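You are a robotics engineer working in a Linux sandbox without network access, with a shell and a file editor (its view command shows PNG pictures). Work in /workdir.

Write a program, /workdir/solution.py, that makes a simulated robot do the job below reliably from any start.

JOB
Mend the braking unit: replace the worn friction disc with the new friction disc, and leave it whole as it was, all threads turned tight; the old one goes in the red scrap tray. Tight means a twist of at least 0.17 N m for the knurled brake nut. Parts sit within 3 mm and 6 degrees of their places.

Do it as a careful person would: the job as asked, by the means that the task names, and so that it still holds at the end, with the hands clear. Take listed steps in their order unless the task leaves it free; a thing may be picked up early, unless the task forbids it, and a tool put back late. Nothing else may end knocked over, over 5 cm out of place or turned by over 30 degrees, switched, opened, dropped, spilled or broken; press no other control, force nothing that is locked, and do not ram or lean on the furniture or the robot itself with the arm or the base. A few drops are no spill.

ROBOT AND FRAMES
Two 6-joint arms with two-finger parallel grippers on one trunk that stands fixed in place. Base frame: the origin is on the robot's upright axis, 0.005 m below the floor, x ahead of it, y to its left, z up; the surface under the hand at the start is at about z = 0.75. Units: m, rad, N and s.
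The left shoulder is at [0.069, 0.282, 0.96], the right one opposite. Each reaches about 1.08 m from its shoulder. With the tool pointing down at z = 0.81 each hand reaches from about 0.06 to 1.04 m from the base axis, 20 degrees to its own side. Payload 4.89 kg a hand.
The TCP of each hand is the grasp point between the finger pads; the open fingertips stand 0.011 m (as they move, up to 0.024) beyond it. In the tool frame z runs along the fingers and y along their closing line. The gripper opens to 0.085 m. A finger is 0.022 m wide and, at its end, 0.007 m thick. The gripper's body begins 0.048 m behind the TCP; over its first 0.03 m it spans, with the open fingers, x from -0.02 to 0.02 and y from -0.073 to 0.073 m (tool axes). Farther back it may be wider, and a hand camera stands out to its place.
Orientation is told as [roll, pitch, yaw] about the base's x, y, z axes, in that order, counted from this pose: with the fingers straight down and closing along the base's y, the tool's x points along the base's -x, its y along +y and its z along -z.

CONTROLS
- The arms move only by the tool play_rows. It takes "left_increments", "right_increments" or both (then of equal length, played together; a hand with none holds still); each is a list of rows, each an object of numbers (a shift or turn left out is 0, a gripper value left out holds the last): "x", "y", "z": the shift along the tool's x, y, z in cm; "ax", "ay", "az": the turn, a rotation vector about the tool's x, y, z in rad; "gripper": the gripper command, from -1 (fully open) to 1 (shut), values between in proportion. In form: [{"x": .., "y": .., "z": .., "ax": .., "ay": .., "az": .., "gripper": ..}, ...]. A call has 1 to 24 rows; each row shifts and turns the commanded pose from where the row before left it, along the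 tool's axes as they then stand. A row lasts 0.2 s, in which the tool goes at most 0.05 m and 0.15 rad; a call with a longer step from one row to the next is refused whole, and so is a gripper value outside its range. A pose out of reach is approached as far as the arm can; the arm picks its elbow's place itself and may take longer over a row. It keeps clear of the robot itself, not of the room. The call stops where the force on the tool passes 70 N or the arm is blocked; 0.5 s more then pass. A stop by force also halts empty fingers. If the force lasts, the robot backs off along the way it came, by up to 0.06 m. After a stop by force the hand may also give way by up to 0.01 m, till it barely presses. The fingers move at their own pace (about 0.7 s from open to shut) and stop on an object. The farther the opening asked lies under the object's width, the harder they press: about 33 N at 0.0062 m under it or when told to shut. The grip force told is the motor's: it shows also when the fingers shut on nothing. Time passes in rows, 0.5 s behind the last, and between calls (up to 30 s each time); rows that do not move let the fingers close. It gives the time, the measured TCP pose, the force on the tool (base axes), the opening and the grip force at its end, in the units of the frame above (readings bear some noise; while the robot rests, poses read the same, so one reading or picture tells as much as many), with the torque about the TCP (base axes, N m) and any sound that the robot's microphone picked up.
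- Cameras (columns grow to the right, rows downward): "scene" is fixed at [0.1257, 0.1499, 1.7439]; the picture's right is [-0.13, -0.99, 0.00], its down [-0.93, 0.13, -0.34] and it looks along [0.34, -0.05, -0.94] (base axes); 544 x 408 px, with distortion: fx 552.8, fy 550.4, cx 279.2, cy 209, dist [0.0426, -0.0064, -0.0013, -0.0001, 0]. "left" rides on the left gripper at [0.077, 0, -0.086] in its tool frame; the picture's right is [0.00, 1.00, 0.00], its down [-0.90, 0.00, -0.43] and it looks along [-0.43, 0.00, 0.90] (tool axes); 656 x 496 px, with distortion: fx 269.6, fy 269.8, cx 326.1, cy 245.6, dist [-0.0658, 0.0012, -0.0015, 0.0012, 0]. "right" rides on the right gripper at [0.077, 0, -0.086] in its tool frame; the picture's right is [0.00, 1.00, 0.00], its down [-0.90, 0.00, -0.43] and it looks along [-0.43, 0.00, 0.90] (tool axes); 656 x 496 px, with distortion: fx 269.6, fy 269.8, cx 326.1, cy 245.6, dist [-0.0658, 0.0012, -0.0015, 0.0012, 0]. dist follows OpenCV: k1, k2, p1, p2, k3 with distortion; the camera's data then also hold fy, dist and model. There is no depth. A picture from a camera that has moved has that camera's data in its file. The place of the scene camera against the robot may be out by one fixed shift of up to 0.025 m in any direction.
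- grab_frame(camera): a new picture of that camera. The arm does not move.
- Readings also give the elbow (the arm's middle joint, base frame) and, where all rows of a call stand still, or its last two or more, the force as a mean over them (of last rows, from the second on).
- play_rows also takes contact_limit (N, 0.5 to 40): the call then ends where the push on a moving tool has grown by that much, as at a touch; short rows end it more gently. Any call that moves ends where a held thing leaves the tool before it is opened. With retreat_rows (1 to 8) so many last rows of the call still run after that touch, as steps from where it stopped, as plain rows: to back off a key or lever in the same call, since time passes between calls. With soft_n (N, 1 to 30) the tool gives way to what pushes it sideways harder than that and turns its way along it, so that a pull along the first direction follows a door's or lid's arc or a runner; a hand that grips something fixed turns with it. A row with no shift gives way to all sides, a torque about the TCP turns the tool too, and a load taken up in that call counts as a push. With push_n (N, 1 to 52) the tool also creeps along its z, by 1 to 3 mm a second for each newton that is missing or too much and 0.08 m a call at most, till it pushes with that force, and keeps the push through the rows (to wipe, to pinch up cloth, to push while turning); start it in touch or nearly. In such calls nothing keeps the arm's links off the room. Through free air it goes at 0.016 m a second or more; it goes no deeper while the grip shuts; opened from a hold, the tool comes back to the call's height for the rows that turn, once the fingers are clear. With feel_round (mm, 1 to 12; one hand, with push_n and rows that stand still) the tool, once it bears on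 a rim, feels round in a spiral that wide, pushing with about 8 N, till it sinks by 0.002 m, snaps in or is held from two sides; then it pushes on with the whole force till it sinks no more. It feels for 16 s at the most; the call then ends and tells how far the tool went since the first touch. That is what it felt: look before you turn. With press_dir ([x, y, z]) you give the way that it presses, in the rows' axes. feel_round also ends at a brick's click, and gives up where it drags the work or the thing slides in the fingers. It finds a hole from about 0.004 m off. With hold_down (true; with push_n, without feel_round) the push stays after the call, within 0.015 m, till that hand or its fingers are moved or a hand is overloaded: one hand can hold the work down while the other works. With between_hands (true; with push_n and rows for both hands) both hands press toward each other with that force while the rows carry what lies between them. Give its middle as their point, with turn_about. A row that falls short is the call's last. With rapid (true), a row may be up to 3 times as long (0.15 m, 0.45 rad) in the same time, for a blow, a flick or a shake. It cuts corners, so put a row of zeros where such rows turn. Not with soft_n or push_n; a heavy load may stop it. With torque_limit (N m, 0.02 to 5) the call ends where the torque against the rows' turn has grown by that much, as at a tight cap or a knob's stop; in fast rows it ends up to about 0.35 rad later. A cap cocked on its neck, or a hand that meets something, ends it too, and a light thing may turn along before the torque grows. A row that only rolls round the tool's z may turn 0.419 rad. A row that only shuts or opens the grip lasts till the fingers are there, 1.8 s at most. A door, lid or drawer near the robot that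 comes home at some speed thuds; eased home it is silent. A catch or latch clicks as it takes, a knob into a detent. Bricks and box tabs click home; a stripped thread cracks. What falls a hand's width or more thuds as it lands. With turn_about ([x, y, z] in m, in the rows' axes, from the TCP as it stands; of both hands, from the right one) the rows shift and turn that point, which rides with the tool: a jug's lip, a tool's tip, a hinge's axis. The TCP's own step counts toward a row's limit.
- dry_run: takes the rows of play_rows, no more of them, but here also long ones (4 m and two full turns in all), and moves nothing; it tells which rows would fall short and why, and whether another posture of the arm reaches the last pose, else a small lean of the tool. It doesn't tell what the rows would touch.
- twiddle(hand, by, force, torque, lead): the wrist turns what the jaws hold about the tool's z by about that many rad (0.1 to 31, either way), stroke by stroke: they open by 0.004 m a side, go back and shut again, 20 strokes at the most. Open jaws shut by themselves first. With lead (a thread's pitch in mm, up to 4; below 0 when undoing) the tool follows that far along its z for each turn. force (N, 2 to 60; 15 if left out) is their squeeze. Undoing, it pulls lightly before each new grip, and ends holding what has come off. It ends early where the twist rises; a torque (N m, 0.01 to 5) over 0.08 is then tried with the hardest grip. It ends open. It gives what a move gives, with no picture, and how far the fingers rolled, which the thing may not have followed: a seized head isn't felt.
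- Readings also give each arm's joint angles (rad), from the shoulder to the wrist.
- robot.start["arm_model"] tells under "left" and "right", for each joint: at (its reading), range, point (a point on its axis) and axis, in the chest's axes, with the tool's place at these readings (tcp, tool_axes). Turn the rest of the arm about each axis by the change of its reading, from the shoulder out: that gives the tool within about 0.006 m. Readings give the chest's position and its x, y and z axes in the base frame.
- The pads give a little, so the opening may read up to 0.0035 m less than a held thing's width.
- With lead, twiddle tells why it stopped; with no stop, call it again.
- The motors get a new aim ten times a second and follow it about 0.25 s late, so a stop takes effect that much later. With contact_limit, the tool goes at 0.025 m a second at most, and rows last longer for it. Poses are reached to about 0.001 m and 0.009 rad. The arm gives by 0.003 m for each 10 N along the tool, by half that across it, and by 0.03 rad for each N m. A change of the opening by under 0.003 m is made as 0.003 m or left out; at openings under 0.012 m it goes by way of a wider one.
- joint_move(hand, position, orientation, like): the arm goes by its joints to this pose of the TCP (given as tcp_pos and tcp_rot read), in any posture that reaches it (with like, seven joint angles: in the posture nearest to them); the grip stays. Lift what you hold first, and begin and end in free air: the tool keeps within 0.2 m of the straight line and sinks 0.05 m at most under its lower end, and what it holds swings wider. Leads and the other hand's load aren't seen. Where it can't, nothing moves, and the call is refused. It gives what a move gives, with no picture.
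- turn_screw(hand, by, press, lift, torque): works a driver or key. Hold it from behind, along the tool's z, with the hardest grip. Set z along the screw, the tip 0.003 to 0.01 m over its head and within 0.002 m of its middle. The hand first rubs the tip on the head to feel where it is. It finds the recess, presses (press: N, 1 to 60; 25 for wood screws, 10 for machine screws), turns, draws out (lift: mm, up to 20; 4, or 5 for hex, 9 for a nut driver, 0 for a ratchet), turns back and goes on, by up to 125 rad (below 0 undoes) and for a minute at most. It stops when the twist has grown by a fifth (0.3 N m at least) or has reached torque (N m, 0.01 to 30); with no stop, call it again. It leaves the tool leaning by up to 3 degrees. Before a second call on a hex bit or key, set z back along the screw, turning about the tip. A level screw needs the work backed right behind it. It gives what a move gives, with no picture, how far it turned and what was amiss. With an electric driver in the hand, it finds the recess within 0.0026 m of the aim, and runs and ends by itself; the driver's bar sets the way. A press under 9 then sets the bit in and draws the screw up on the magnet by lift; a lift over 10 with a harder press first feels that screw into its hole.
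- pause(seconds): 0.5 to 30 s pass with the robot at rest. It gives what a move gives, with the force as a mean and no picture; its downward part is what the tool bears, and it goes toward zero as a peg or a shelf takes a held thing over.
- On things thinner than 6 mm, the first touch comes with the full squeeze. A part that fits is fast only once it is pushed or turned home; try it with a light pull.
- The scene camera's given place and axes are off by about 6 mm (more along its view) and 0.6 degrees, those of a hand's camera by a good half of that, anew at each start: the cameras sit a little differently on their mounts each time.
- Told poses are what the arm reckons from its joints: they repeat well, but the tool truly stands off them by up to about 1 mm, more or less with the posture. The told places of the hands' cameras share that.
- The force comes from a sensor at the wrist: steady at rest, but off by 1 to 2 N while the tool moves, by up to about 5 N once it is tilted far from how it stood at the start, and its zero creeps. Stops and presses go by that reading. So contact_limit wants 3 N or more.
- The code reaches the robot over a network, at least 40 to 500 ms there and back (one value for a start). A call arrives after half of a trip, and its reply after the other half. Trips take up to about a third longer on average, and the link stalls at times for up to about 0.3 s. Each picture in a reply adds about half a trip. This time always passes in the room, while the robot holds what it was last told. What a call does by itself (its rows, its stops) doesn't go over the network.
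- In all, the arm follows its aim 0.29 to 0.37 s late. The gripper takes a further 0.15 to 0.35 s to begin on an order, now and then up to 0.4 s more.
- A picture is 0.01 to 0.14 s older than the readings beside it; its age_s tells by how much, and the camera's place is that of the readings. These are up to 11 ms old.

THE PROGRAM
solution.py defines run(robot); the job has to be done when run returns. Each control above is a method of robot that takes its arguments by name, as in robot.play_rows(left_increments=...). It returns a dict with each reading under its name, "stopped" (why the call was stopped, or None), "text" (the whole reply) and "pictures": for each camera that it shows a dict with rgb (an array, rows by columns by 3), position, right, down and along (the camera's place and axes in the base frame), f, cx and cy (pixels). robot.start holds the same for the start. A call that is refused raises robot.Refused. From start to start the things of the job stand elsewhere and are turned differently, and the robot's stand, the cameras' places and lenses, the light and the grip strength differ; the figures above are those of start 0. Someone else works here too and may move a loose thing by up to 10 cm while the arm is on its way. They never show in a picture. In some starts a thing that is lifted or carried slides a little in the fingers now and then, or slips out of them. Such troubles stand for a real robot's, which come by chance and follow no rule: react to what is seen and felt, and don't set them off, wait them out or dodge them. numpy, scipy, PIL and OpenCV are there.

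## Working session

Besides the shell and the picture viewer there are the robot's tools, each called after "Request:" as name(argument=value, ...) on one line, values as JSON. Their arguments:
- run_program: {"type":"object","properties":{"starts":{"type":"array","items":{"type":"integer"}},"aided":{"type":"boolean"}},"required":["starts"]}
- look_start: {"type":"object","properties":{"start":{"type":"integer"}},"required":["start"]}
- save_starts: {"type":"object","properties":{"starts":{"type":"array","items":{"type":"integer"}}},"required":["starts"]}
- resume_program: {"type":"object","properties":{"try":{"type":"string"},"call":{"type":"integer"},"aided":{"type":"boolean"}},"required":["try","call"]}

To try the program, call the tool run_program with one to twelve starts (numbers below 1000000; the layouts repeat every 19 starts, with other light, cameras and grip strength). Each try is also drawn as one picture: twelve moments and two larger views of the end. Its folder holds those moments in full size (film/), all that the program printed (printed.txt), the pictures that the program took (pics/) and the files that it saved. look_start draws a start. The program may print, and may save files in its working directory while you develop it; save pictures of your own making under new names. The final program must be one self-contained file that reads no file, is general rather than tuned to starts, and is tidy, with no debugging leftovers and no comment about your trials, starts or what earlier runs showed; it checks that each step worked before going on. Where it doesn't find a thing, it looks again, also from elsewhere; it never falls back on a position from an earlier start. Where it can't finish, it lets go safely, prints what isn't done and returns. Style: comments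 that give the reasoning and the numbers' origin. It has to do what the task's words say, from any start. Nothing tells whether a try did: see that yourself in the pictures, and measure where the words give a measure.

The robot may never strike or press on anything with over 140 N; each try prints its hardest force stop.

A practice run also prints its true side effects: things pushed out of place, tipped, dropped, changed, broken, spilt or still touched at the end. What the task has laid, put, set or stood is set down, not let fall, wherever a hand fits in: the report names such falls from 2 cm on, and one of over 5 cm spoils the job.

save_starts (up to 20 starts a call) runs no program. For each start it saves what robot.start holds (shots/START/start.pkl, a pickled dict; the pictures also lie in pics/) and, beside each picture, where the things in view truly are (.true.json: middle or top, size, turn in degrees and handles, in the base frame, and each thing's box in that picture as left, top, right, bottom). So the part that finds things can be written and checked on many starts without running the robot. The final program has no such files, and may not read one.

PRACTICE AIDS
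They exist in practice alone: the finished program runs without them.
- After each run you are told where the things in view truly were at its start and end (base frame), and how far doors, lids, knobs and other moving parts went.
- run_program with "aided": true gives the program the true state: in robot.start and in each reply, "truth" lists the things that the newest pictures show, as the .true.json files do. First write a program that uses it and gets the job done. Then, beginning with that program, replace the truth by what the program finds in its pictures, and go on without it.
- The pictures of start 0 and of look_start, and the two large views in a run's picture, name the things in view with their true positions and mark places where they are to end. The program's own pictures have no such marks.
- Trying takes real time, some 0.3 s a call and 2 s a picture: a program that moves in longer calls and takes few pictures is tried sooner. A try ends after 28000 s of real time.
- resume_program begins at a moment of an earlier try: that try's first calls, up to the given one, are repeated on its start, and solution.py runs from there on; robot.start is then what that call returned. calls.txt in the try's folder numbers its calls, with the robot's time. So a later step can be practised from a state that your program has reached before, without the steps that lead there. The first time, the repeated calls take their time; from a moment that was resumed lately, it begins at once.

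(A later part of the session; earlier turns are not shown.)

```bash
cd /workdir && cat dev/p6_job.py
```

```text
# ---------------------------------------------------------------------------------------- the job

TIGHT = 0.17                # N m, from the task
TWIST_WANTED = 0.21         # over that by three times the torque reading's noise
STROKE = 2 * WRIST_SWING
STROKE_RISE = STROKE / (2 * np.pi) * PITCH
COVER_PROUD = 0.0012        # the cover stops so far short of its seat till it is pressed
TRIES = 12


class Job(Handler):
    """The steps of the job.  Each begins by looking, so that it can be taken again after a mishap."""

    def __init__(self, robot):
        super().__init__(robot)
        self.idle_arm = Arm(robot, "right")

    # ---- the threads

    def turning_height(self):
        """The TCP's height at which the fingertips sweep 3 mm over the plate's collar."""
        return self.table + PLATE_SEAT + PLATE.height + 0.003 + fingertip(NUT_WIDTH)

    def straddle(self, nut, wrist):
        """Bring the open fingers down beside a nut on its stud."""
        arm = self.arm
        grasp = arm.facing((*self.seat(nut)[:2, 3], self.turning_height()), wrist)
        arm.play(arm.jaw_rows(NUT_WIDTH + 0.011) + arm.roll_rows(wrist - arm.wrist))
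        self.travel(raised(grasp, 0.02))
        if arm.feel(grasp[:3, 3] - arm.aim[:3, 3], 8):
            raise Mishap(f"the fingers met something beside {nut.name}")

    def leave_studs(self):
        """Rise from a stud, gently at first, and unwind the wrist."""
        arm = self.arm
        arm.move(raised(arm.aim, 0.004 if arm.load else 0.02), 0.02)
        arm.move(self.at_height(arm.aim, self.travel_height()), 0.02)
        arm.play(arm.roll_rows(-arm.wrist))

    def regrip(self, wrist):
        """Open by 5 mm a side, swing the wrist back to this angle and shut again."""
        arm = self.arm
        swing = arm.roll_rows(wrist - arm.wrist, self.turning_height() - arm.aim[2, 3])
        arm.play(arm.jaw_rows(NUT_WIDTH + 0.01) + swing + arm.jaw_rows(0))

    def turn_nut(self, nut, angle, step=0.4, **options):
        """Turn the gripped nut, following its thread; True if the twist ended the stroke."""
        arm = self.arm
        if abs(arm.gap - NUT_WIDTH) > 0.003:
            raise Mishap(f"the jaws have lost {nut.name}")
        return arm.play(arm.roll_rows(angle, angle / (2 * np.pi) * PITCH, step), rapid=step > 0.15, **options)

    def unscrew(self, nut, rise):
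        """Undo a nut in strokes of the wrist till a light pull lifts it off the stud."""
        arm = self.arm
        self.straddle(nut, -WRIST_SWING)
        arm.jaws(0)
        self.fitted.discard(nut)
        nut.handled = True
        while rise < THREAD + 3 * STROKE_RISE:
            self.turn_nut(nut, STROKE)
            rise += STROKE_RISE
            if rise > THREAD:
                before, nut.frame = arm.aim, raised(self.seat(nut), min(rise, THREAD + STROKE_RISE))
                if not arm.feel(0.006 * UP, 6, fine=0.006):
                    arm.load, arm.grip = nut, pose((nut.frame[2, 3] - before[2, 3]) * UP)
                    return
                arm.move(before)
            self.regrip(-WRIST_SWING)
        raise Mishap(f"{nut.name} has not come off")

    def start_thread(self, nut):
        """Set the held nut on its stud and turn it under a light push till it cannot be lifted."""
        arm = self.arm
        clear = STUD_TOP - NUT_SEAT + 0.004
        self.travel(arm.within_reach(arm.facing((*self.seat(nut)[:2, 3], self.travel_height()), arm.wrist)))
        for _ in range(3):
            arm.play(arm.roll_rows(WRIST_SWING - arm.wrist))
            self.lower_on(nut, THREAD, clear, yaw_of(nut.frame) - yaw_of(self.unit))
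            arm.move(raised(arm.aim, -0.0012))      # the arm's give makes that a push of 4 N
            self.turn_nut(nut, -STROKE, torque_limit=0.12)
            arm.move(raised(arm.aim, 0.0012))
            before = arm.aim
            if arm.feel(0.005 * UP, 5, fine=0.005):
                arm.load = None
                arm.move(before)
                return
        raise Mishap(f"the thread of {nut.name} does not catch")

    def run_down(self, nut, rise):
        """Spin a started nut down: fast while there is thread to spare, then slowly to its stop."""
        while rise > -0.002:
            self.regrip(WRIST_SWING)
            if self.turn_nut(nut, -STROKE, 0.4 if rise > 1.5 * STROKE_RISE else 0.14, torque_limit=0.1):
                if rise > 0.0025:
                    raise Mishap(f"{nut.name} jams on its thread")
                return
            rise -= STROKE_RISE
        raise Mishap(f"{nut.name} does not come to a stop")

    def tighten(self, nut):
        """Turn on in small steps till the wrist, at rest, bears the twist wanted; give that twist.

        The twist grows by about 0.6 N m a radian, so a step adds 0.03 N m.  The second highest
        reading counts, so that one noisy reading cannot pass a loose nut.
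        """
        arm = self.arm
        readings = [0.0, 0.0]
        for _ in range(3):
            arm.play(arm.jaw_rows(NUT_WIDTH + 0.01) + arm.roll_rows(max(-1.0 - arm.wrist, 0)) + [{"x": 0.0}] * 4)
            zero = arm.twist
            arm.jaws(0)
            for _ in range(14):
                self.turn_nut(nut, -0.05, 0.1)
                readings = sorted(readings + [arm.twist - zero])
                if readings[-2] >= TWIST_WANTED:
                    return readings[-2]
        return readings[-2]

    # ---- taking apart

    def clear_the_way(self):
        """Draw the right hand back in front of its shoulder: the left needs its room at the tray."""
        self.idle_arm.move(upright(self.idle_arm.base + (0.34, -0.12, 0.22), yaw_of(self.idle_arm.aim)))

    def take_off(self, part, lift, goal=None):
        """Take a part out of its seat, or from wherever a mishap has left it."""
        if self.is_seated(part, self.locate_unit()) or part in self.fitted:
            self.fitted.add(part)
            part.frame = self.seat(part)
        else:
            self.locate(part)
        if goal is not None:        # it will come there turned as the arm turns on the way
            swing = yaw_of(self.arm.facing(goal)) - yaw_of(self.arm.facing(part.frame[:3, 3]))
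            goal = upright(goal, yaw_of(part.frame) + swing)
        self.pick(part, lift, goal)

    def remove(self, part, top):
        """Lift a part over things that reach up to `top`, and park it."""
        self.look_for_room(part)
        self.take_off(part, top + 0.008 - part.seat[2])
        self.park()
        if tilt_of(part.frame) > 0.3:       # left on its side, it could roll away
            self.fetch(part, 0.012)
            self.park()

    def find_nuts(self):
        """The cover looks the same both ways round; the nuts tell which way the unit stands."""
        view = self.locate_unit()
        turned = [self.unit @ upright((0, 0, 0), turn) for turn in (0, np.pi)]
        scores = [np.mean([match(NUT.shape, unit @ pose(nut.seat), [view], reach=2.0) for nut in self.nuts])
                  for unit in turned]
        if max(scores) < SEEN:
            raise Mishap("the three nuts are not to be seen")
        if scores[1] > scores[0]:
            self.unit, self.cover.frame = turned[1], self.cover.frame @ upright((0, 0, 0), np.pi)

    def remove_nut(self, nut):
        self.look_for_room(nut)
        rise = self.nut_rise(nut)
        if rise is None and nut not in self.fitted:
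            self.locate(nut)
            self.pick(nut, 0.012)
        else:
            self.unscrew(nut, 0 if nut in self.fitted else rise)
            self.leave_studs()
        self.park()

    def tray_spot(self):
        return np.array([*self.tray.frame[:2, 3], self.table + TRAY_FLOOR])

    def scrap_worn_disc(self):
        arm, tray = self.arm, self.tray
        self.locate(tray)
        self.take_off(self.worn, 0.04, self.tray_spot())
        if MOST_LEAN < tilt_of(arm.grip) < np.pi - MOST_LEAN:
            raise Mishap("the worn disc cannot be laid flat with this grip")
        hand = self.placing([self.tray_spot()])
        self.travel(self.at_height(hand, self.travel_height(hand)))
        self.follow(tray, [arm.look()])
        self.set_down([self.tray_spot()])

        self.locate(self.worn)
        x, y, z = apply(relative(tray.frame, self.worn.frame), WORN_DISC.middle)
        if max(abs(x), abs(y)) > 0.04 or z > 0.02 or match(TRAY.shape, tray.frame, self.close_views, reach=4.0) < SEEN:
            raise Mishap("the worn disc is not in the tray")

    # ---- putting together

    def install(self, part, top, rest=0.0):
        """Put a part into its seat, over things that reach up to `top`."""
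        arm, clear = self.arm, top + 0.005 - part.seat[2]
        view = self.locate_unit()
        if flat_distance(part.frame, self.unit) > 0.05 or not self.is_seated(part, view):
            self.fetch(part, *((0.012, None) if part is self.new else (clear, self.seat(part))))
            # Cover and plate go back turned as they were; the new disc fits in six turns.
            turns = np.arange(6) * part.kind.period if part is self.new else [0.0]
            hands = [self.hand_for(raised(self.seat(part), clear) @ upright((0, 0, 0), turn)) for turn in turns]
            efforts = [abs(arm.posture(hand).wrist) + 10 * (not arm.reaches(hand)) for hand in hands]
            self.lower_on(part, rest, clear, turns[np.argmin(efforts)])
            self.let_go()
            arm.jaws(LOOKING_GAP)
            # From one side, glare on bare metal may wash the outlines out.
            if not any(self.is_seated(part, self.look_at_unit(wrist)) for wrist in (0, 1.5, -1.5)):
                raise Mishap(f"{part.name} does not sit right")
        self.fitted.add(part)

    def install_nut(self, nut):
        arm = self.arm
        rise = self.nut_rise(nut)
        if rise is None:
            self.fetch(nut, 0.012)
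        elif rise > 0.0015:         # left loose or jammed on the stud by an earlier go
            self.unscrew(nut, rise)
        if arm.load:
            self.start_thread(nut)
            rise = THREAD - STROKE_RISE
        else:
            self.straddle(nut, WRIST_SWING)
        self.run_down(nut, rise)
        twist = self.tighten(nut)
        arm.jaws(NUT_WIDTH + 0.011)
        self.leave_studs()
        rise = self.nut_rise(nut)
        if rise is None or rise > 0.0015 or twist < TIGHT + 0.015:
            raise Mishap(f"{nut.name} is not down and tight ({twist:.2f} N m)")
        self.fitted.add(nut)
        print(f"{nut.name} is down and holds {twist:.2f} N m")

    def press_cover(self):
        """Press the cover till it snaps home.  Push fits take 45 N at most; a step adds under 10 N."""
        arm = self.arm
        self.locate_unit()
        self.touch_knob()
        start, zero = arm.aim, arm.push
        for _ in range(10):
            arm.move(raised(arm.aim, -0.003))
            if "snap" in arm.text or arm.push - zero > 46:
                break
        home, push = "snap" in arm.text or self.height_over_knob() < COVER_PROUD / 3, arm.push - zero
        arm.move(raised(start, 0.016), 0.01)
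        if not home:
            raise Mishap("the cover does not go home")
        print(f"the cover is home, pressed with {push:.0f} N")

    # ---- the whole

    def withdraw(self):
        self.arm.move(self.at_height(self.arm.aim, self.table + SURVEY_HEIGHT))

    def rise(self):
        """Feel the way up to the travel height; False if something holds the hand back."""
        arm = self.arm
        shift = self.at_height(arm.aim, self.travel_height(arm.aim))[:3, 3] - arm.aim[:3, 3]
        return shift[2] < 0.002 or not arm.feel(shift, 15)

    def free_hand(self):
        """After a mishap: set down what is still held, and rise clear with open jaws."""
        arm = self.arm
        if arm.load and self.rise():
            self.park()
        arm.jaws(min(arm.gap + 0.012, FULL_GAP))
        self.rise()

    def unload(self):
        """Where no free spot is to be had: lower the load into the tray, which keeps it from rolling off."""
        if self.arm.load:
            self.hover((*self.tray.frame[:2, 3], self.travel_height()))
            self.arm.feel((self.table - self.arm.aim[2, 3]) * UP, 5)
            self.let_go()

    def attempt(self, title, action):
        """Take a step, again and again if need be; True once it has worked."""
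        for count in range(TRIES):
            try:
                if count:
                    self.free_hand()
                action()
                return True
            except (Mishap, self.robot.Refused) as mishap:
                print(f"{title}: {mishap}")
        return False

    def steps(self):
        nut_top = NUT_SEAT + NUT.height
        return [("clear the way", self.clear_the_way),
                ("find the unit", self.calibrate),
                ("find the leaflet", self.find_leaflet),
                ("find the new disc", partial(self.locate, self.new)),
                ("find the scrap tray", partial(self.locate, self.tray)),
                ("take the cover off", partial(self.remove, self.cover, nut_top)),
                ("find the nuts", self.find_nuts),
                *[(f"undo {nut.name}", partial(self.remove_nut, nut)) for nut in self.nuts],
                ("take the pressure plate off", partial(self.remove, self.plate, STUD_TOP)),
                ("put the worn disc in the scrap tray", self.scrap_worn_disc),
                ("fit the new disc", partial(self.install, self.new, STUD_TOP)),
                ("fit the pressure plate", partial(self.install, self.plate, STUD_TOP)),
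                *[(f"fit and tighten {nut.name}", partial(self.install_nut, nut)) for nut in self.nuts],
                ("fit the cover", partial(self.install, self.cover, nut_top, COVER_PROUD)),
                ("press the cover home", self.press_cover),
                ("take the hand away", self.withdraw)]

    def run(self):
        steps = self.steps()
        while steps and self.attempt(*steps[0]):
            steps.pop(0)
        if steps:
            print("Not done: " + "; ".join(title for title, _ in steps))
            if not self.attempt("let go", self.free_hand):
                self.attempt("let go", self.unload)
            self.attempt("take the hand away", self.withdraw)
        else:
            print("Done: the new disc is in, the nuts are tight, the cover is on, the worn disc is in the tray.")


def run(robot):
    Job(robot).run()
```

```bash
cd /workdir && ls runs/036_start3005 && ls runs/036_start3005/pics | grep png | tr '\n' ' ' | cut -c1-3000; wc -l runs/036_start3005/calls.txt; sed -n 175,290p runs/036_start3005/calls.txt | cut -c1-160
```

```text
calls.txt
film
film.png
pics
printed.txt
solution.py
000_left.png 000_right.png 000_scene.png 005_left.png 009_left.png 013_left.png 016_left.png 019_left.png 022_left.png 026_left.png 035_left.png 038_left.png 041_left.png 045_left.png 048_left.png 052_left.png 054_left.png 057_left.png 061_left.png 064_left.png 068_left.png 070_left.png 073_left.png 077_left.png 080_left.png 091_left.png 100_left.png 103_left.png 107_left.png 138_left.png 145_left.png 149_left.png 179_left.png 185_left.png 190_left.png 218_left.png 225_left.png 229_left.png 242_left.png 244_left.png 248_left.png 250_left.png 253_left.png 255_left.png 259_left.png 261_left.png 263_left.png 269_left.png 277_left.png 285_left.png 287_left.png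 289_left.png 293_left.png 295_left.png 298_left.png 300_left.png 302_left.png 307_left.png 309_left.png 311_left.png 313_left.png 317_left.png 319_left.png 321_left.png 324_left.png 326_left.png 330_left.png 332_left.png 336_left.png 344_left.png 346_left.png 350_left.png 352_left.png 355_left.png 357_left.png 359_left.png 361_left.png 367_left.png 375_left.png 377_left.png 380_left.png 382_left.png 385_left.png 388_left.png 390_left.png 392_left.png 397_left.png 406_left.png 408_left.png 411_left.png 413_left.png 416_left.png 418_left.png 420_left.png 422_left.png 428_left.png 436_left.png 438_left.png 441_left.png 443_left.png 446_left.png 449_left.png 451_left.png 453_left.png 458_left.png 466_left.png 468_left.png 472_left.png 474_left.png 477_left.png 479_left.png 481_left.png 483_left.png 488_left.png 497_left.png 499_left.png 502_left.png 504_left.png 507_left.png 509_left.png 511_left.png 513_left.png 518_left.png 527_left.png 529_left.png 532_left.png 534_left.png 537_left.png 539_left.png 541_left.png 543_left.png 549_left.png 557_left.png 559_left.png 562_left.png 564_left.png 567_left.png 569_left.png 571_left.png 573_left.png 579_left.png 587_left.png 589_left.png 592_left.png 594_left.png 597_left.png 599_left.png 601_left.png 603_left.png 609_left.png 617_left.png 619_left.png 622_left.png 624_left.png 627_left.png 629_left.png 631_left.png 633_left.png 639_left.png 
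582 runs/036_start3005/calls.txt
175 468.9 s play_rows
176 471.8 s play_rows
177 474.2 s play_rows
178 474.5 s grab_frame
179 478.3 s play_rows
180 479.8 s play_rows
181 481.8 s play_rows
182 484.3 s play_rows
183 486.7 s play_rows
184 487.1 s grab_frame
185 489.1 s play_rows
186 490.7 s play_rows
187 493.3 s play_rows
188 493.7 s grab_frame
189 496.0 s play_rows
190 497.9 s play_rows
191 500.1 s play_rows
192 502.3 s play_rows
193 504.4 s play_rows
194 506.4 s play_rows
195 508.2 s play_rows
196 510.1 s play_rows
197 512.3 s play_rows
198 514.3 s play_rows
199 516.7 s play_rows
200 517.0 s grab_frame
201 521.3 s play_rows
202 521.6 s grab_frame
203 523.5 s play_rows
204 527.1 s play_rows
205 529.4 s play_rows
206 529.8 s grab_frame
207 534.5 s play_rows
208 534.9 s grab_frame
209 539.2 s play_rows
210 539.6 s grab_frame
211 544.0 s play_rows
212 544.4 s grab_frame
213 572.9 s play_rows
214 574.9 s play_rows
215 575.2 s grab_frame
216 579.8 s play_rows
217 580.2 s grab_frame
218 584.5 s play_rows
219 584.9 s grab_frame
220 613.6 s play_rows
221 614.7 s play_rows
222 618.9 s play_rows
223 621.1 s play_rows
224 621.4 s grab_frame
225 624.1 s play_rows
226 625.9 s play_rows
227 628.1 s play_rows
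228 630.6 s play_rows
229 636.4 s play_rows
230 637.6 s play_rows
231 640.0 s play_rows
232 640.3 s grab_frame
233 644.3 s play_rows
234 645.7 s play_rows
235 648.7 s play_rows
236 650.3 s play_rows
237 651.7 s play_rows
238 656.0 s play_rows
239 656.4 s grab_frame
240 660.7 s play_rows
241 661.1 s grab_frame
242 665.4 s play_rows
243 665.8 s grab_frame
244 680.1 s play_rows
245 684.4 s play_rows
246 684.8 s grab_frame
247 687.2 s play_rows
248 687.5 s grab_frame
249 707.2 s play_rows
250 709.8 s play_rows
251 710.2 s grab_frame
252 714.5 s play_rows
253 714.9 s grab_frame
254 719.2 s play_rows
255 719.6 s grab_frame
256 746.0 s play_rows
257 751.8 s play_rows
258 753.8 s play_rows
259 754.1 s grab_frame
260 756.5 s play_rows
261 756.9 s grab_frame
262 770.6 s play_rows
263 771.0 s grab_frame
264 773.3 s play_rows
265 773.7 s grab_frame
266 796.3 s play_rows
267 798.9 s play_rows
268 799.3 s grab_frame
269 803.7 s play_rows
270 804.0 s grab_frame
271 808.4 s play_rows
272 808.7 s grab_frame
273 824.0 s play_rows
274 828.9 s play_rows
275 829.3 s grab_frame
276 833.5 s play_rows
277 833.9 s grab_frame
278 840.0 s play_rows
279 841.3 s play_rows
280 841.7 s grab_frame
281 845.9 s play_rows
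282 846.3 s grab_frame
283 848.3 s play_rows
284 851.6 s play_rows
285 854.2 s play_rows
286 854.6 s grab_frame
287 861.1 s play_rows
288 863.0 s play_rows
289 865.0 s play_rows
290 866.6 s play_rows
```

```bash
cd /workdir && cat dev/p2_vision.py
```

```text
# ---------------------------------------------------------------------------------------- vision

SEEN = 0.55     # the share of an outline that has to be found; chance gives about a quarter


class View:
    """A picture with its camera.  A hand's view also knows the hand's pose and what it holds."""

    def __init__(self, picture):
        self.image = cv2.GaussianBlur(np.asarray(picture["rgb"], np.float32), (0, 0), 0.7)
        self.camera = pose(picture["position"], Rotation.from_matrix(
            np.c_[picture["right"], picture["down"], picture["along"]]).as_rotvec())
        self.focal = np.array([picture["f"], picture.get("fy", picture["f"])])
        self.centre = np.array([picture["cx"], picture["cy"]])
        self.distortion = picture.get("dist", np.zeros(5))
        self.hand = self.gap = self.load = None

    def project(self, points, nudge=None):
        """Pixels of base-frame points; what is behind or far beside the camera falls outside."""
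        camera = self.camera if nudge is None else self.camera @ nudge
        local = (points - camera[:3, 3]) @ camera[:3, :3]
        x, y = (local[:, :2] / np.maximum(local[:, 2:], 1e-3)).T
        k1, k2, p1, p2, k3 = self.distortion
        r2 = x * x + y * y
        gain = 1 + r2 * (k1 + r2 * (k2 + r2 * k3))
        pixels = np.c_[x * gain + 2 * p1 * x * y + p2 * (r2 + 2 * x * x),
                       y * gain + 2 * p2 * x * y + p1 * (r2 + 2 * y * y)] * self.focal + self.centre
        pixels[(local[:, 2] < 0.01) | (r2 > 4)] = -1000
        return pixels

    def sample(self, pixels):
        return cv2.remap(self.image, pixels.astype(np.float32), None, cv2.INTER_LINEAR,
                         borderMode=cv2.BORDER_REPLICATE)

    def shows(self, points, past_load=True):
        """Which points lie in the picture, not behind the gripper nor behind what it holds."""
        pixels = self.project(points)
        size = np.array(self.image.shape[1::-1])
        shown = np.all((pixels > 3) & (pixels < size - 4), axis=1)
        if self.hand is None:
            return shown
        to_hand = np.linalg.inv(self.hand)
        local, eye = apply(to_hand, points), apply(to_hand, self.camera[:3, 3])
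        # Follow each ray through the fingers' two sides; 30 mm over the TCP the palm begins.
        for side in (FINGER_HALF_WIDTH, -FINGER_HALF_WIDTH):
            share = np.clip((side - local[:, 0]) / (eye[0] - local[:, 0] + 1e-9), 0, 1)
            x, y, z = (local + share[:, None] * (eye - local)).T
            outward, above_tip = np.abs(y) - self.gap / 2, z + fingertip(self.gap)
            finger = (above_tip > -0.001) & (outward > -0.0008) & (outward < thickness(above_tip) + 0.002)
            shown &= ~((np.abs(x) < FINGER_HALF_WIDTH + 1e-4) & (finger | (z > 0.03)))
        if past_load and self.load is not None:
            shape, frame = self.load
            to_load = np.linalg.inv(frame)
            shown &= ~shape.hides(apply(to_load, points), apply(to_load, self.camera[:3, 3]))
        return shown

    def plan(self, grid):
        """The colours at a grid of base-frame points, and which of them are in sight."""
        points = grid.reshape(-1, 3)
        colours = self.sample(self.project(points).reshape(*grid.shape[:2], 2))
        return colours, self.shows(points).reshape(grid.shape[:2])

    def edges(self, shape, frame, reach, held):
        """Look `reach` pixels to both sides of each visible outline sample for an edge.

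        Gives the samples' numbers, the edges' pixels, the outline's normals in the picture, and
        how far off each edge lies (infinite where there is none).
        """
        index, outward = shape.outline(relative(frame, self.camera)[:3, 3])
        shown = self.shows(apply(frame, shape.points[index]), past_load=not held)
        index, outward = index[shown], outward[shown]
        if len(index) == 0:
            return index, np.zeros((0, 2)), np.zeros((0, 2)), np.zeros(0)
        pixels, ahead, outside = (self.project(apply(frame, shape.points[index] + 1e-4 * way))
                                  for way in (0, shape.tangents[index], outward))
        along = (ahead - pixels) / (np.linalg.norm(ahead - pixels, axis=1, keepdims=True) + 1e-12)
        normal = along[:, ::-1] * (1, -1)
        normal *= np.sign(((outside - pixels) * normal).sum(1))[:, None]

        offsets = np.arange(-reach - 0.5, reach + 0.75, 0.5)
        line = pixels[:, None] + offsets[:, None] * normal[:, None]
        across = (self.sample(line - normal[:, None]) - self.sample(line + normal[:, None])) / 2
        lengthwise = (self.sample(line - along[:, None]) - self.sample(line + along[:, None])) / 2
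        tints = shape.tints[index, None]
        size = np.linalg.norm(across, axis=2)
        strength = np.where(tints.any(axis=2), (across * tints).sum(2), size)

        # An edge is a peak of the gradient that stands over the grain (3 grey levels a pixel) and
        # runs the outline's way.  The root keeps a strong neighbour from outbidding a near edge.
        before, middle, after = strength[:, :-2], strength[:, 1:-1], strength[:, 2:]
        aligned = (np.linalg.norm(lengthwise, axis=2) < 0.7 * size)[:, 1:-1]
        peaks = (middle >= before) & (middle > after) & (middle > 3) & aligned
        merit = peaks * np.sqrt(np.abs(middle)) * np.exp(-0.5 * (offsets[1:-1] / reach) ** 2)
        best = np.arange(len(index)), merit.argmax(1)
        bend = np.minimum(before[best] - 2 * middle[best] + after[best], -1e-6)
        offset = offsets[1:-1][best[1]] + np.clip(0.25 * (before[best] - after[best]) / bend, -0.5, 0.5)
        return index, pixels + offset[:, None] * normal, normal, np.where(peaks[best], offset, np.inf)


def match(shape, frame, views, held=False, reach=1.0, doubt=0):
    """The share of the visible outline that has an edge within `reach` pixels of its place.

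    `doubt` adds so many misses to each view, which favours a pose that explains more edges.
    """
    offsets = np.concatenate([view.edges(shape, frame, reach, held)[3] for view in views])
    count = max(len(offsets) + doubt * len(views), 0.3 * np.sum(shape.facing > 0))
    return float(np.sum(np.abs(offsets) < reach) / count)


def fit_with_camera(shape, frame, views, freedom, camera_freedom, axes=np.eye(3), held=False,
                    reaches=(7, 5, 3, 2, 1.5, 1.5)):
    """Move a shape, and the camera on its mount, till the outlines lie on the edges in the views.

    `freedom` is how far the shape may be expected to shift and turn along and about `axes`, and
    `camera_freedom` the same for the camera.  Gives the shape's pose and the camera's correction.
    """
    scale = np.r_[freedom, camera_freedom]
    free = np.flatnonzero(scale)
    pivot = apply(frame, (0, 0, shape.points[:, 2].max()))

    def unpack(values):
        full = np.zeros(12)
        full[free] = values * scale[free]
        moved = pose(pivot + axes @ full[:3], axes @ full[3:6]) @ pose(-pivot) @ frame
        return moved, pose(full[6:9], full[9:])

    def misses(values, found):
        moved, nudge = unpack(values)
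        return np.concatenate([
            ((view.project(apply(moved, shape.points[index]), nudge) - pixels) * normal).sum(1)
            for view, (index, pixels, normal) in zip(views, found)])

    values = np.zeros(len(free))
    for reach in reaches:
        moved, nudge = unpack(values)
        found = []
        for view in views:
            # Nudging the camera is the same as moving the shape the opposite way before it.
            seen = view.camera @ relative(view.camera @ nudge, moved)
            *columns, offset = view.edges(shape, seen, reach, held)
            found.append([column[np.isfinite(offset)] for column in columns])
        for _ in range(3):
            miss = misses(values, found)
            slopes = np.array([(misses(values + step, found) - miss) / 1e-3
                               for step in 1e-3 * np.eye(len(free))])
            weighted = slopes / (1 + (miss / (0.3 * reach)) ** 2)   # Cauchy: stray edges fade out
            values -= np.linalg.solve(weighted @ slopes.T + np.eye(len(free)), weighted @ miss + values)
    return unpack(values)


def fit(shape, frame, views, freedom, **options):
    return fit_with_camera(shape, frame, views, freedom, np.zeros(6), **options)[0]


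def level_grid(centre, z, half, step):
    ticks = np.arange(-half, half, step)
    x, y = np.meshgrid(centre[0] + ticks, centre[1] + ticks)
    return np.dstack([x, y, np.full_like(x, z)])


def patch_score(kind, colours, shown, step):
    """How well a patch of the kind's colour and size stands out at each place of a plan."""
    size = int((1.3 * kind.radius + 0.01) / step)
    radii = np.hypot(*np.mgrid[-size:size + 1, -size:size + 1]) * step
    inside, around = radii < kind.radius, (radii > 1.15 * kind.radius + 0.004) & (radii < size * step)
    likely = (kind.colour(colours) * shown).astype(np.float32)
    return cv2.filter2D(likely, -1, inside / inside.sum() - around / around.sum())


def rim_score(kind, colours, shown, step, squashes):
    """How much of a rim of the kind's size runs round each place of a plan.

    Bare metal mirrors the room and has no colour of its own.  Edges are compared by twice their
    angle, so that light on dark counts like dark on light; a tilted rim is a squashed circle.
    """
    slopes = sum(cv2.Sobel(colours, -1, *way, scale=1 / 8) * unit for way, unit in (((1, 0), 1), ((0, 1), 1j)))
    edges = (slopes ** 2).sum(2)
    edges = edges * shown / (np.abs(edges) + 50)
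    size = int(kind.radius / step) + 2
    y, x = np.mgrid[-size:size + 1, -size:size + 1] * step
    scores = []
    for squash in squashes:
        for turn in np.exp(1j * np.arange(0, np.pi, np.pi / 6 if squash < 1 else np.pi)):
            place = (x + 1j * y) / turn
            weight = np.exp(-((np.hypot(place.real, place.imag / squash) - kind.radius) / step) ** 2)
            wanted = np.exp(2j * np.angle((place.real + 1j * place.imag / squash ** 2) * turn))
            scores.append(sum(cv2.filter2D(part(edges).astype(np.float32), -1, part(wanted) * weight / weight.sum())
                              for part in (np.real, np.imag)))
    return np.max(scores, axis=0)


def proposals(kind, views, zone, tumbled):
    """Likely places of a thing's middle in a zone: a centre, a half width and heights over that.

    Of several views two have to agree, which rules out the pictures on the standing leaflet.
    """
    (x, y, z), half, rises = zone
    step = 0.003
    rate = patch_score
    if kind.colour is grey:
        rate = partial(rim_score, squashes=(1, 0.88, 0.76, 0.62) if tumbled else (1,))
    grids = np.array([level_grid((x, y), z + kind.middle[2] + rise, half, step) for rise in rises])
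    score = np.array([np.sort([rate(kind, *view.plan(grid), step) for view in views], axis=0)[-2:][0]
                      for grid in grids])
    for _ in range(10 if tumbled else 6):
        best = np.unravel_index(score.argmax(), score.shape)
        if score[best] < 0.15:
            return
        yield grids[best]
        score[np.linalg.norm((grids - grids[best]) * (1, 1, 0.4), axis=3) < 0.01 + 0.3 * kind.radius] = 0


def attitudes(steepest):
    """Turns that point a thing's axis to all sides, half a radian apart, up to this tilt."""
    for tilt in np.arange(0, min(steepest, np.pi) + 0.01, np.pi / 6):
        for way in np.linspace(0, 2 * np.pi, 1 + int(4 * np.pi * np.sin(tilt)), endpoint=False):
            yield tilt * np.cos(way), tilt * np.sin(way), 0


def refine(kind, frame, views, loose):
    """The pose near a guess that fits the views best; a loose thing may also rise and tilt.

    The round outlines go first, as they look alike at any turn; of the turns that look alike in
    all outlines, the one nearest to the guess is taken.
    """
    freedom = [0.02, 0.02, 0.01 * loose, 0.2 * loose, 0.2 * loose, 0.2]
    if kind.rounds:
        frame = fit(kind.rounds, frame, views, freedom)
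    if kind.period:
        turns = [frame @ upright((0, 0, 0), turn)
                 for turn in np.arange(-kind.period / 2, kind.period / 2, 0.05)]
        reach = 2.0 if kind.rounds else 7.0
        frame = max(turns, key=lambda turned: match(kind.shape, turned, views, reach=reach))
        frame = fit(kind.shape, frame, views, freedom, reaches=(2 * reach, reach, 2, 1.5, 1.5))
    if loose:
        # The tilt is the least sure figure: a thing that fits about as well at rest is at rest.
        rest = min(kind.rests, key=lambda tilt: abs(tilt - tilt_of(frame)))
        middle = apply(frame, kind.middle)
        level = fit(kind.shape, pose(middle, tipping(frame, rest)) @ pose(-middle) @ frame, views,
                    [0.02, 0.02, 0.01, 0, 0, 0.2], reaches=(3, 2, 1.5))
        if match(kind.shape, level, views) > match(kind.shape, frame, views) - 0.06:
            return level
    return frame


def is_seen(kind, frame, views):
    """Whether two of the views, or the only one, show such outlines with such a colour inside."""
    inside = apply(frame, ring(0.7 * kind.radius, kind.middle[2], count=24)[:, :3])
    votes = [match(kind.shape, frame, [view]) > SEEN
             and kind.colour(view.sample(view.project(inside)[None])).mean() > 0.4 for view in views]
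    return sum(votes) >= min(2, len(views))


def detect(kind, views, zones, yaw=0.0, loose=True, tumbled=False):
    """The poses of the things of a kind in some zones, the best seen first.

    A thing that has tumbled may lean on something, by up to 65 degrees from a way it would rest.
    """
    def merit(frame, reach=1.0):
        return match(kind.shape, frame, views, reach=reach, doubt=30)

    steepest = max(kind.rests) + 1.13 if tumbled else 0.5
    found = []
    for place in (place for zone in zones for place in proposals(kind, views, zone, tumbled)):
        guesses = [pose(place, turn) @ upright(-kind.middle, yaw) for turn in attitudes(steepest)]
        if kind.rounds:
            guesses = [fit(kind.rounds, guess, views, [0.02, 0.02, 0.005 * loose, 0, 0, 0], reaches=(9, 5))
                       for guess in guesses]
        guesses = sorted(guesses, key=partial(merit, reach=2.0))[-4:]
        found += [frame for frame in (refine(kind, guess, views, loose) for guess in guesses)
                  if is_seen(kind, frame, views) and tilt_of(frame) < steepest
                  and abs(apply(frame, kind.middle)[2] - place[2]) < 0.015 + 0.7 * kind.radius]
    if found and tumbled:   # the two ends of a round part look much alike
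        found.append(refine(kind, max(found, key=merit) @ pose(kind.height * UP, (np.pi, 0, 0)), views, loose))
    distinct = []
    for frame in sorted(found, key=merit, reverse=True):
        middle = apply(frame, kind.middle)
        if all(np.linalg.norm(apply(other, kind.middle) - middle) > 1.5 * kind.radius for other in distinct):
            distinct.append(frame)
    return distinct


def detect_leaflet(views, centre):
    """The pose of the leaflet that faces the robot near a point of the table, or None."""
    def merit(frame, reach=2.0):
        return match(LEAFLET.shape, frame, views, reach=reach, doubt=30)

    zone = centre, 0.5, (PICTURE_HEIGHT,)
    guesses = [upright(place, yaw) @ pose(turn=(LEAFLET_SLOPE, 0, 0)) for view in views
               for place in proposals(LEAFLET, [view], zone, False) for yaw in np.arange(-np.pi, 0, 0.05)]
    frames = [fit(LEAFLET.shape, guess, views, [0.02, 0.02, 0.005, 0, 0, 0.2], reaches=(12, 9, 7, 5, 3, 2))
              for guess in sorted(guesses, key=partial(merit, reach=7.0))[-6:]]
    # Set on the wrong red picture, half of the outline still fits.
    return max((frame for frame in frames if match(LEAFLET.shape, frame, views, reach=2.0) > 0.62),
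               key=merit, default=None)


def bare_table(views, grid, sample):
    """Where some view shows a grid on the table to be bare, and where it is in sight at all.

    Bare table is smooth, and has the hue that prevails in a sample of the grid.
    """
    plans = [view.plan(grid) for view in views]
    table = np.median(np.vstack([colours[shown & sample] for colours, shown in plans]), axis=0)
    bare = []
    for colours, shown in plans:
        hue = np.linalg.norm(shares(colours) - shares(table), axis=2)
        light = colours.sum(2) / table.sum()
        rough = cv2.morphologyEx(light, cv2.MORPH_GRADIENT, np.ones((3, 3), np.uint8))
        bare.append(shown & (hue < 0.04) & (light > 0.5) & (rough < 0.14))
    return np.any(bare, axis=0), np.any([shown for _, shown in plans], axis=0)
```

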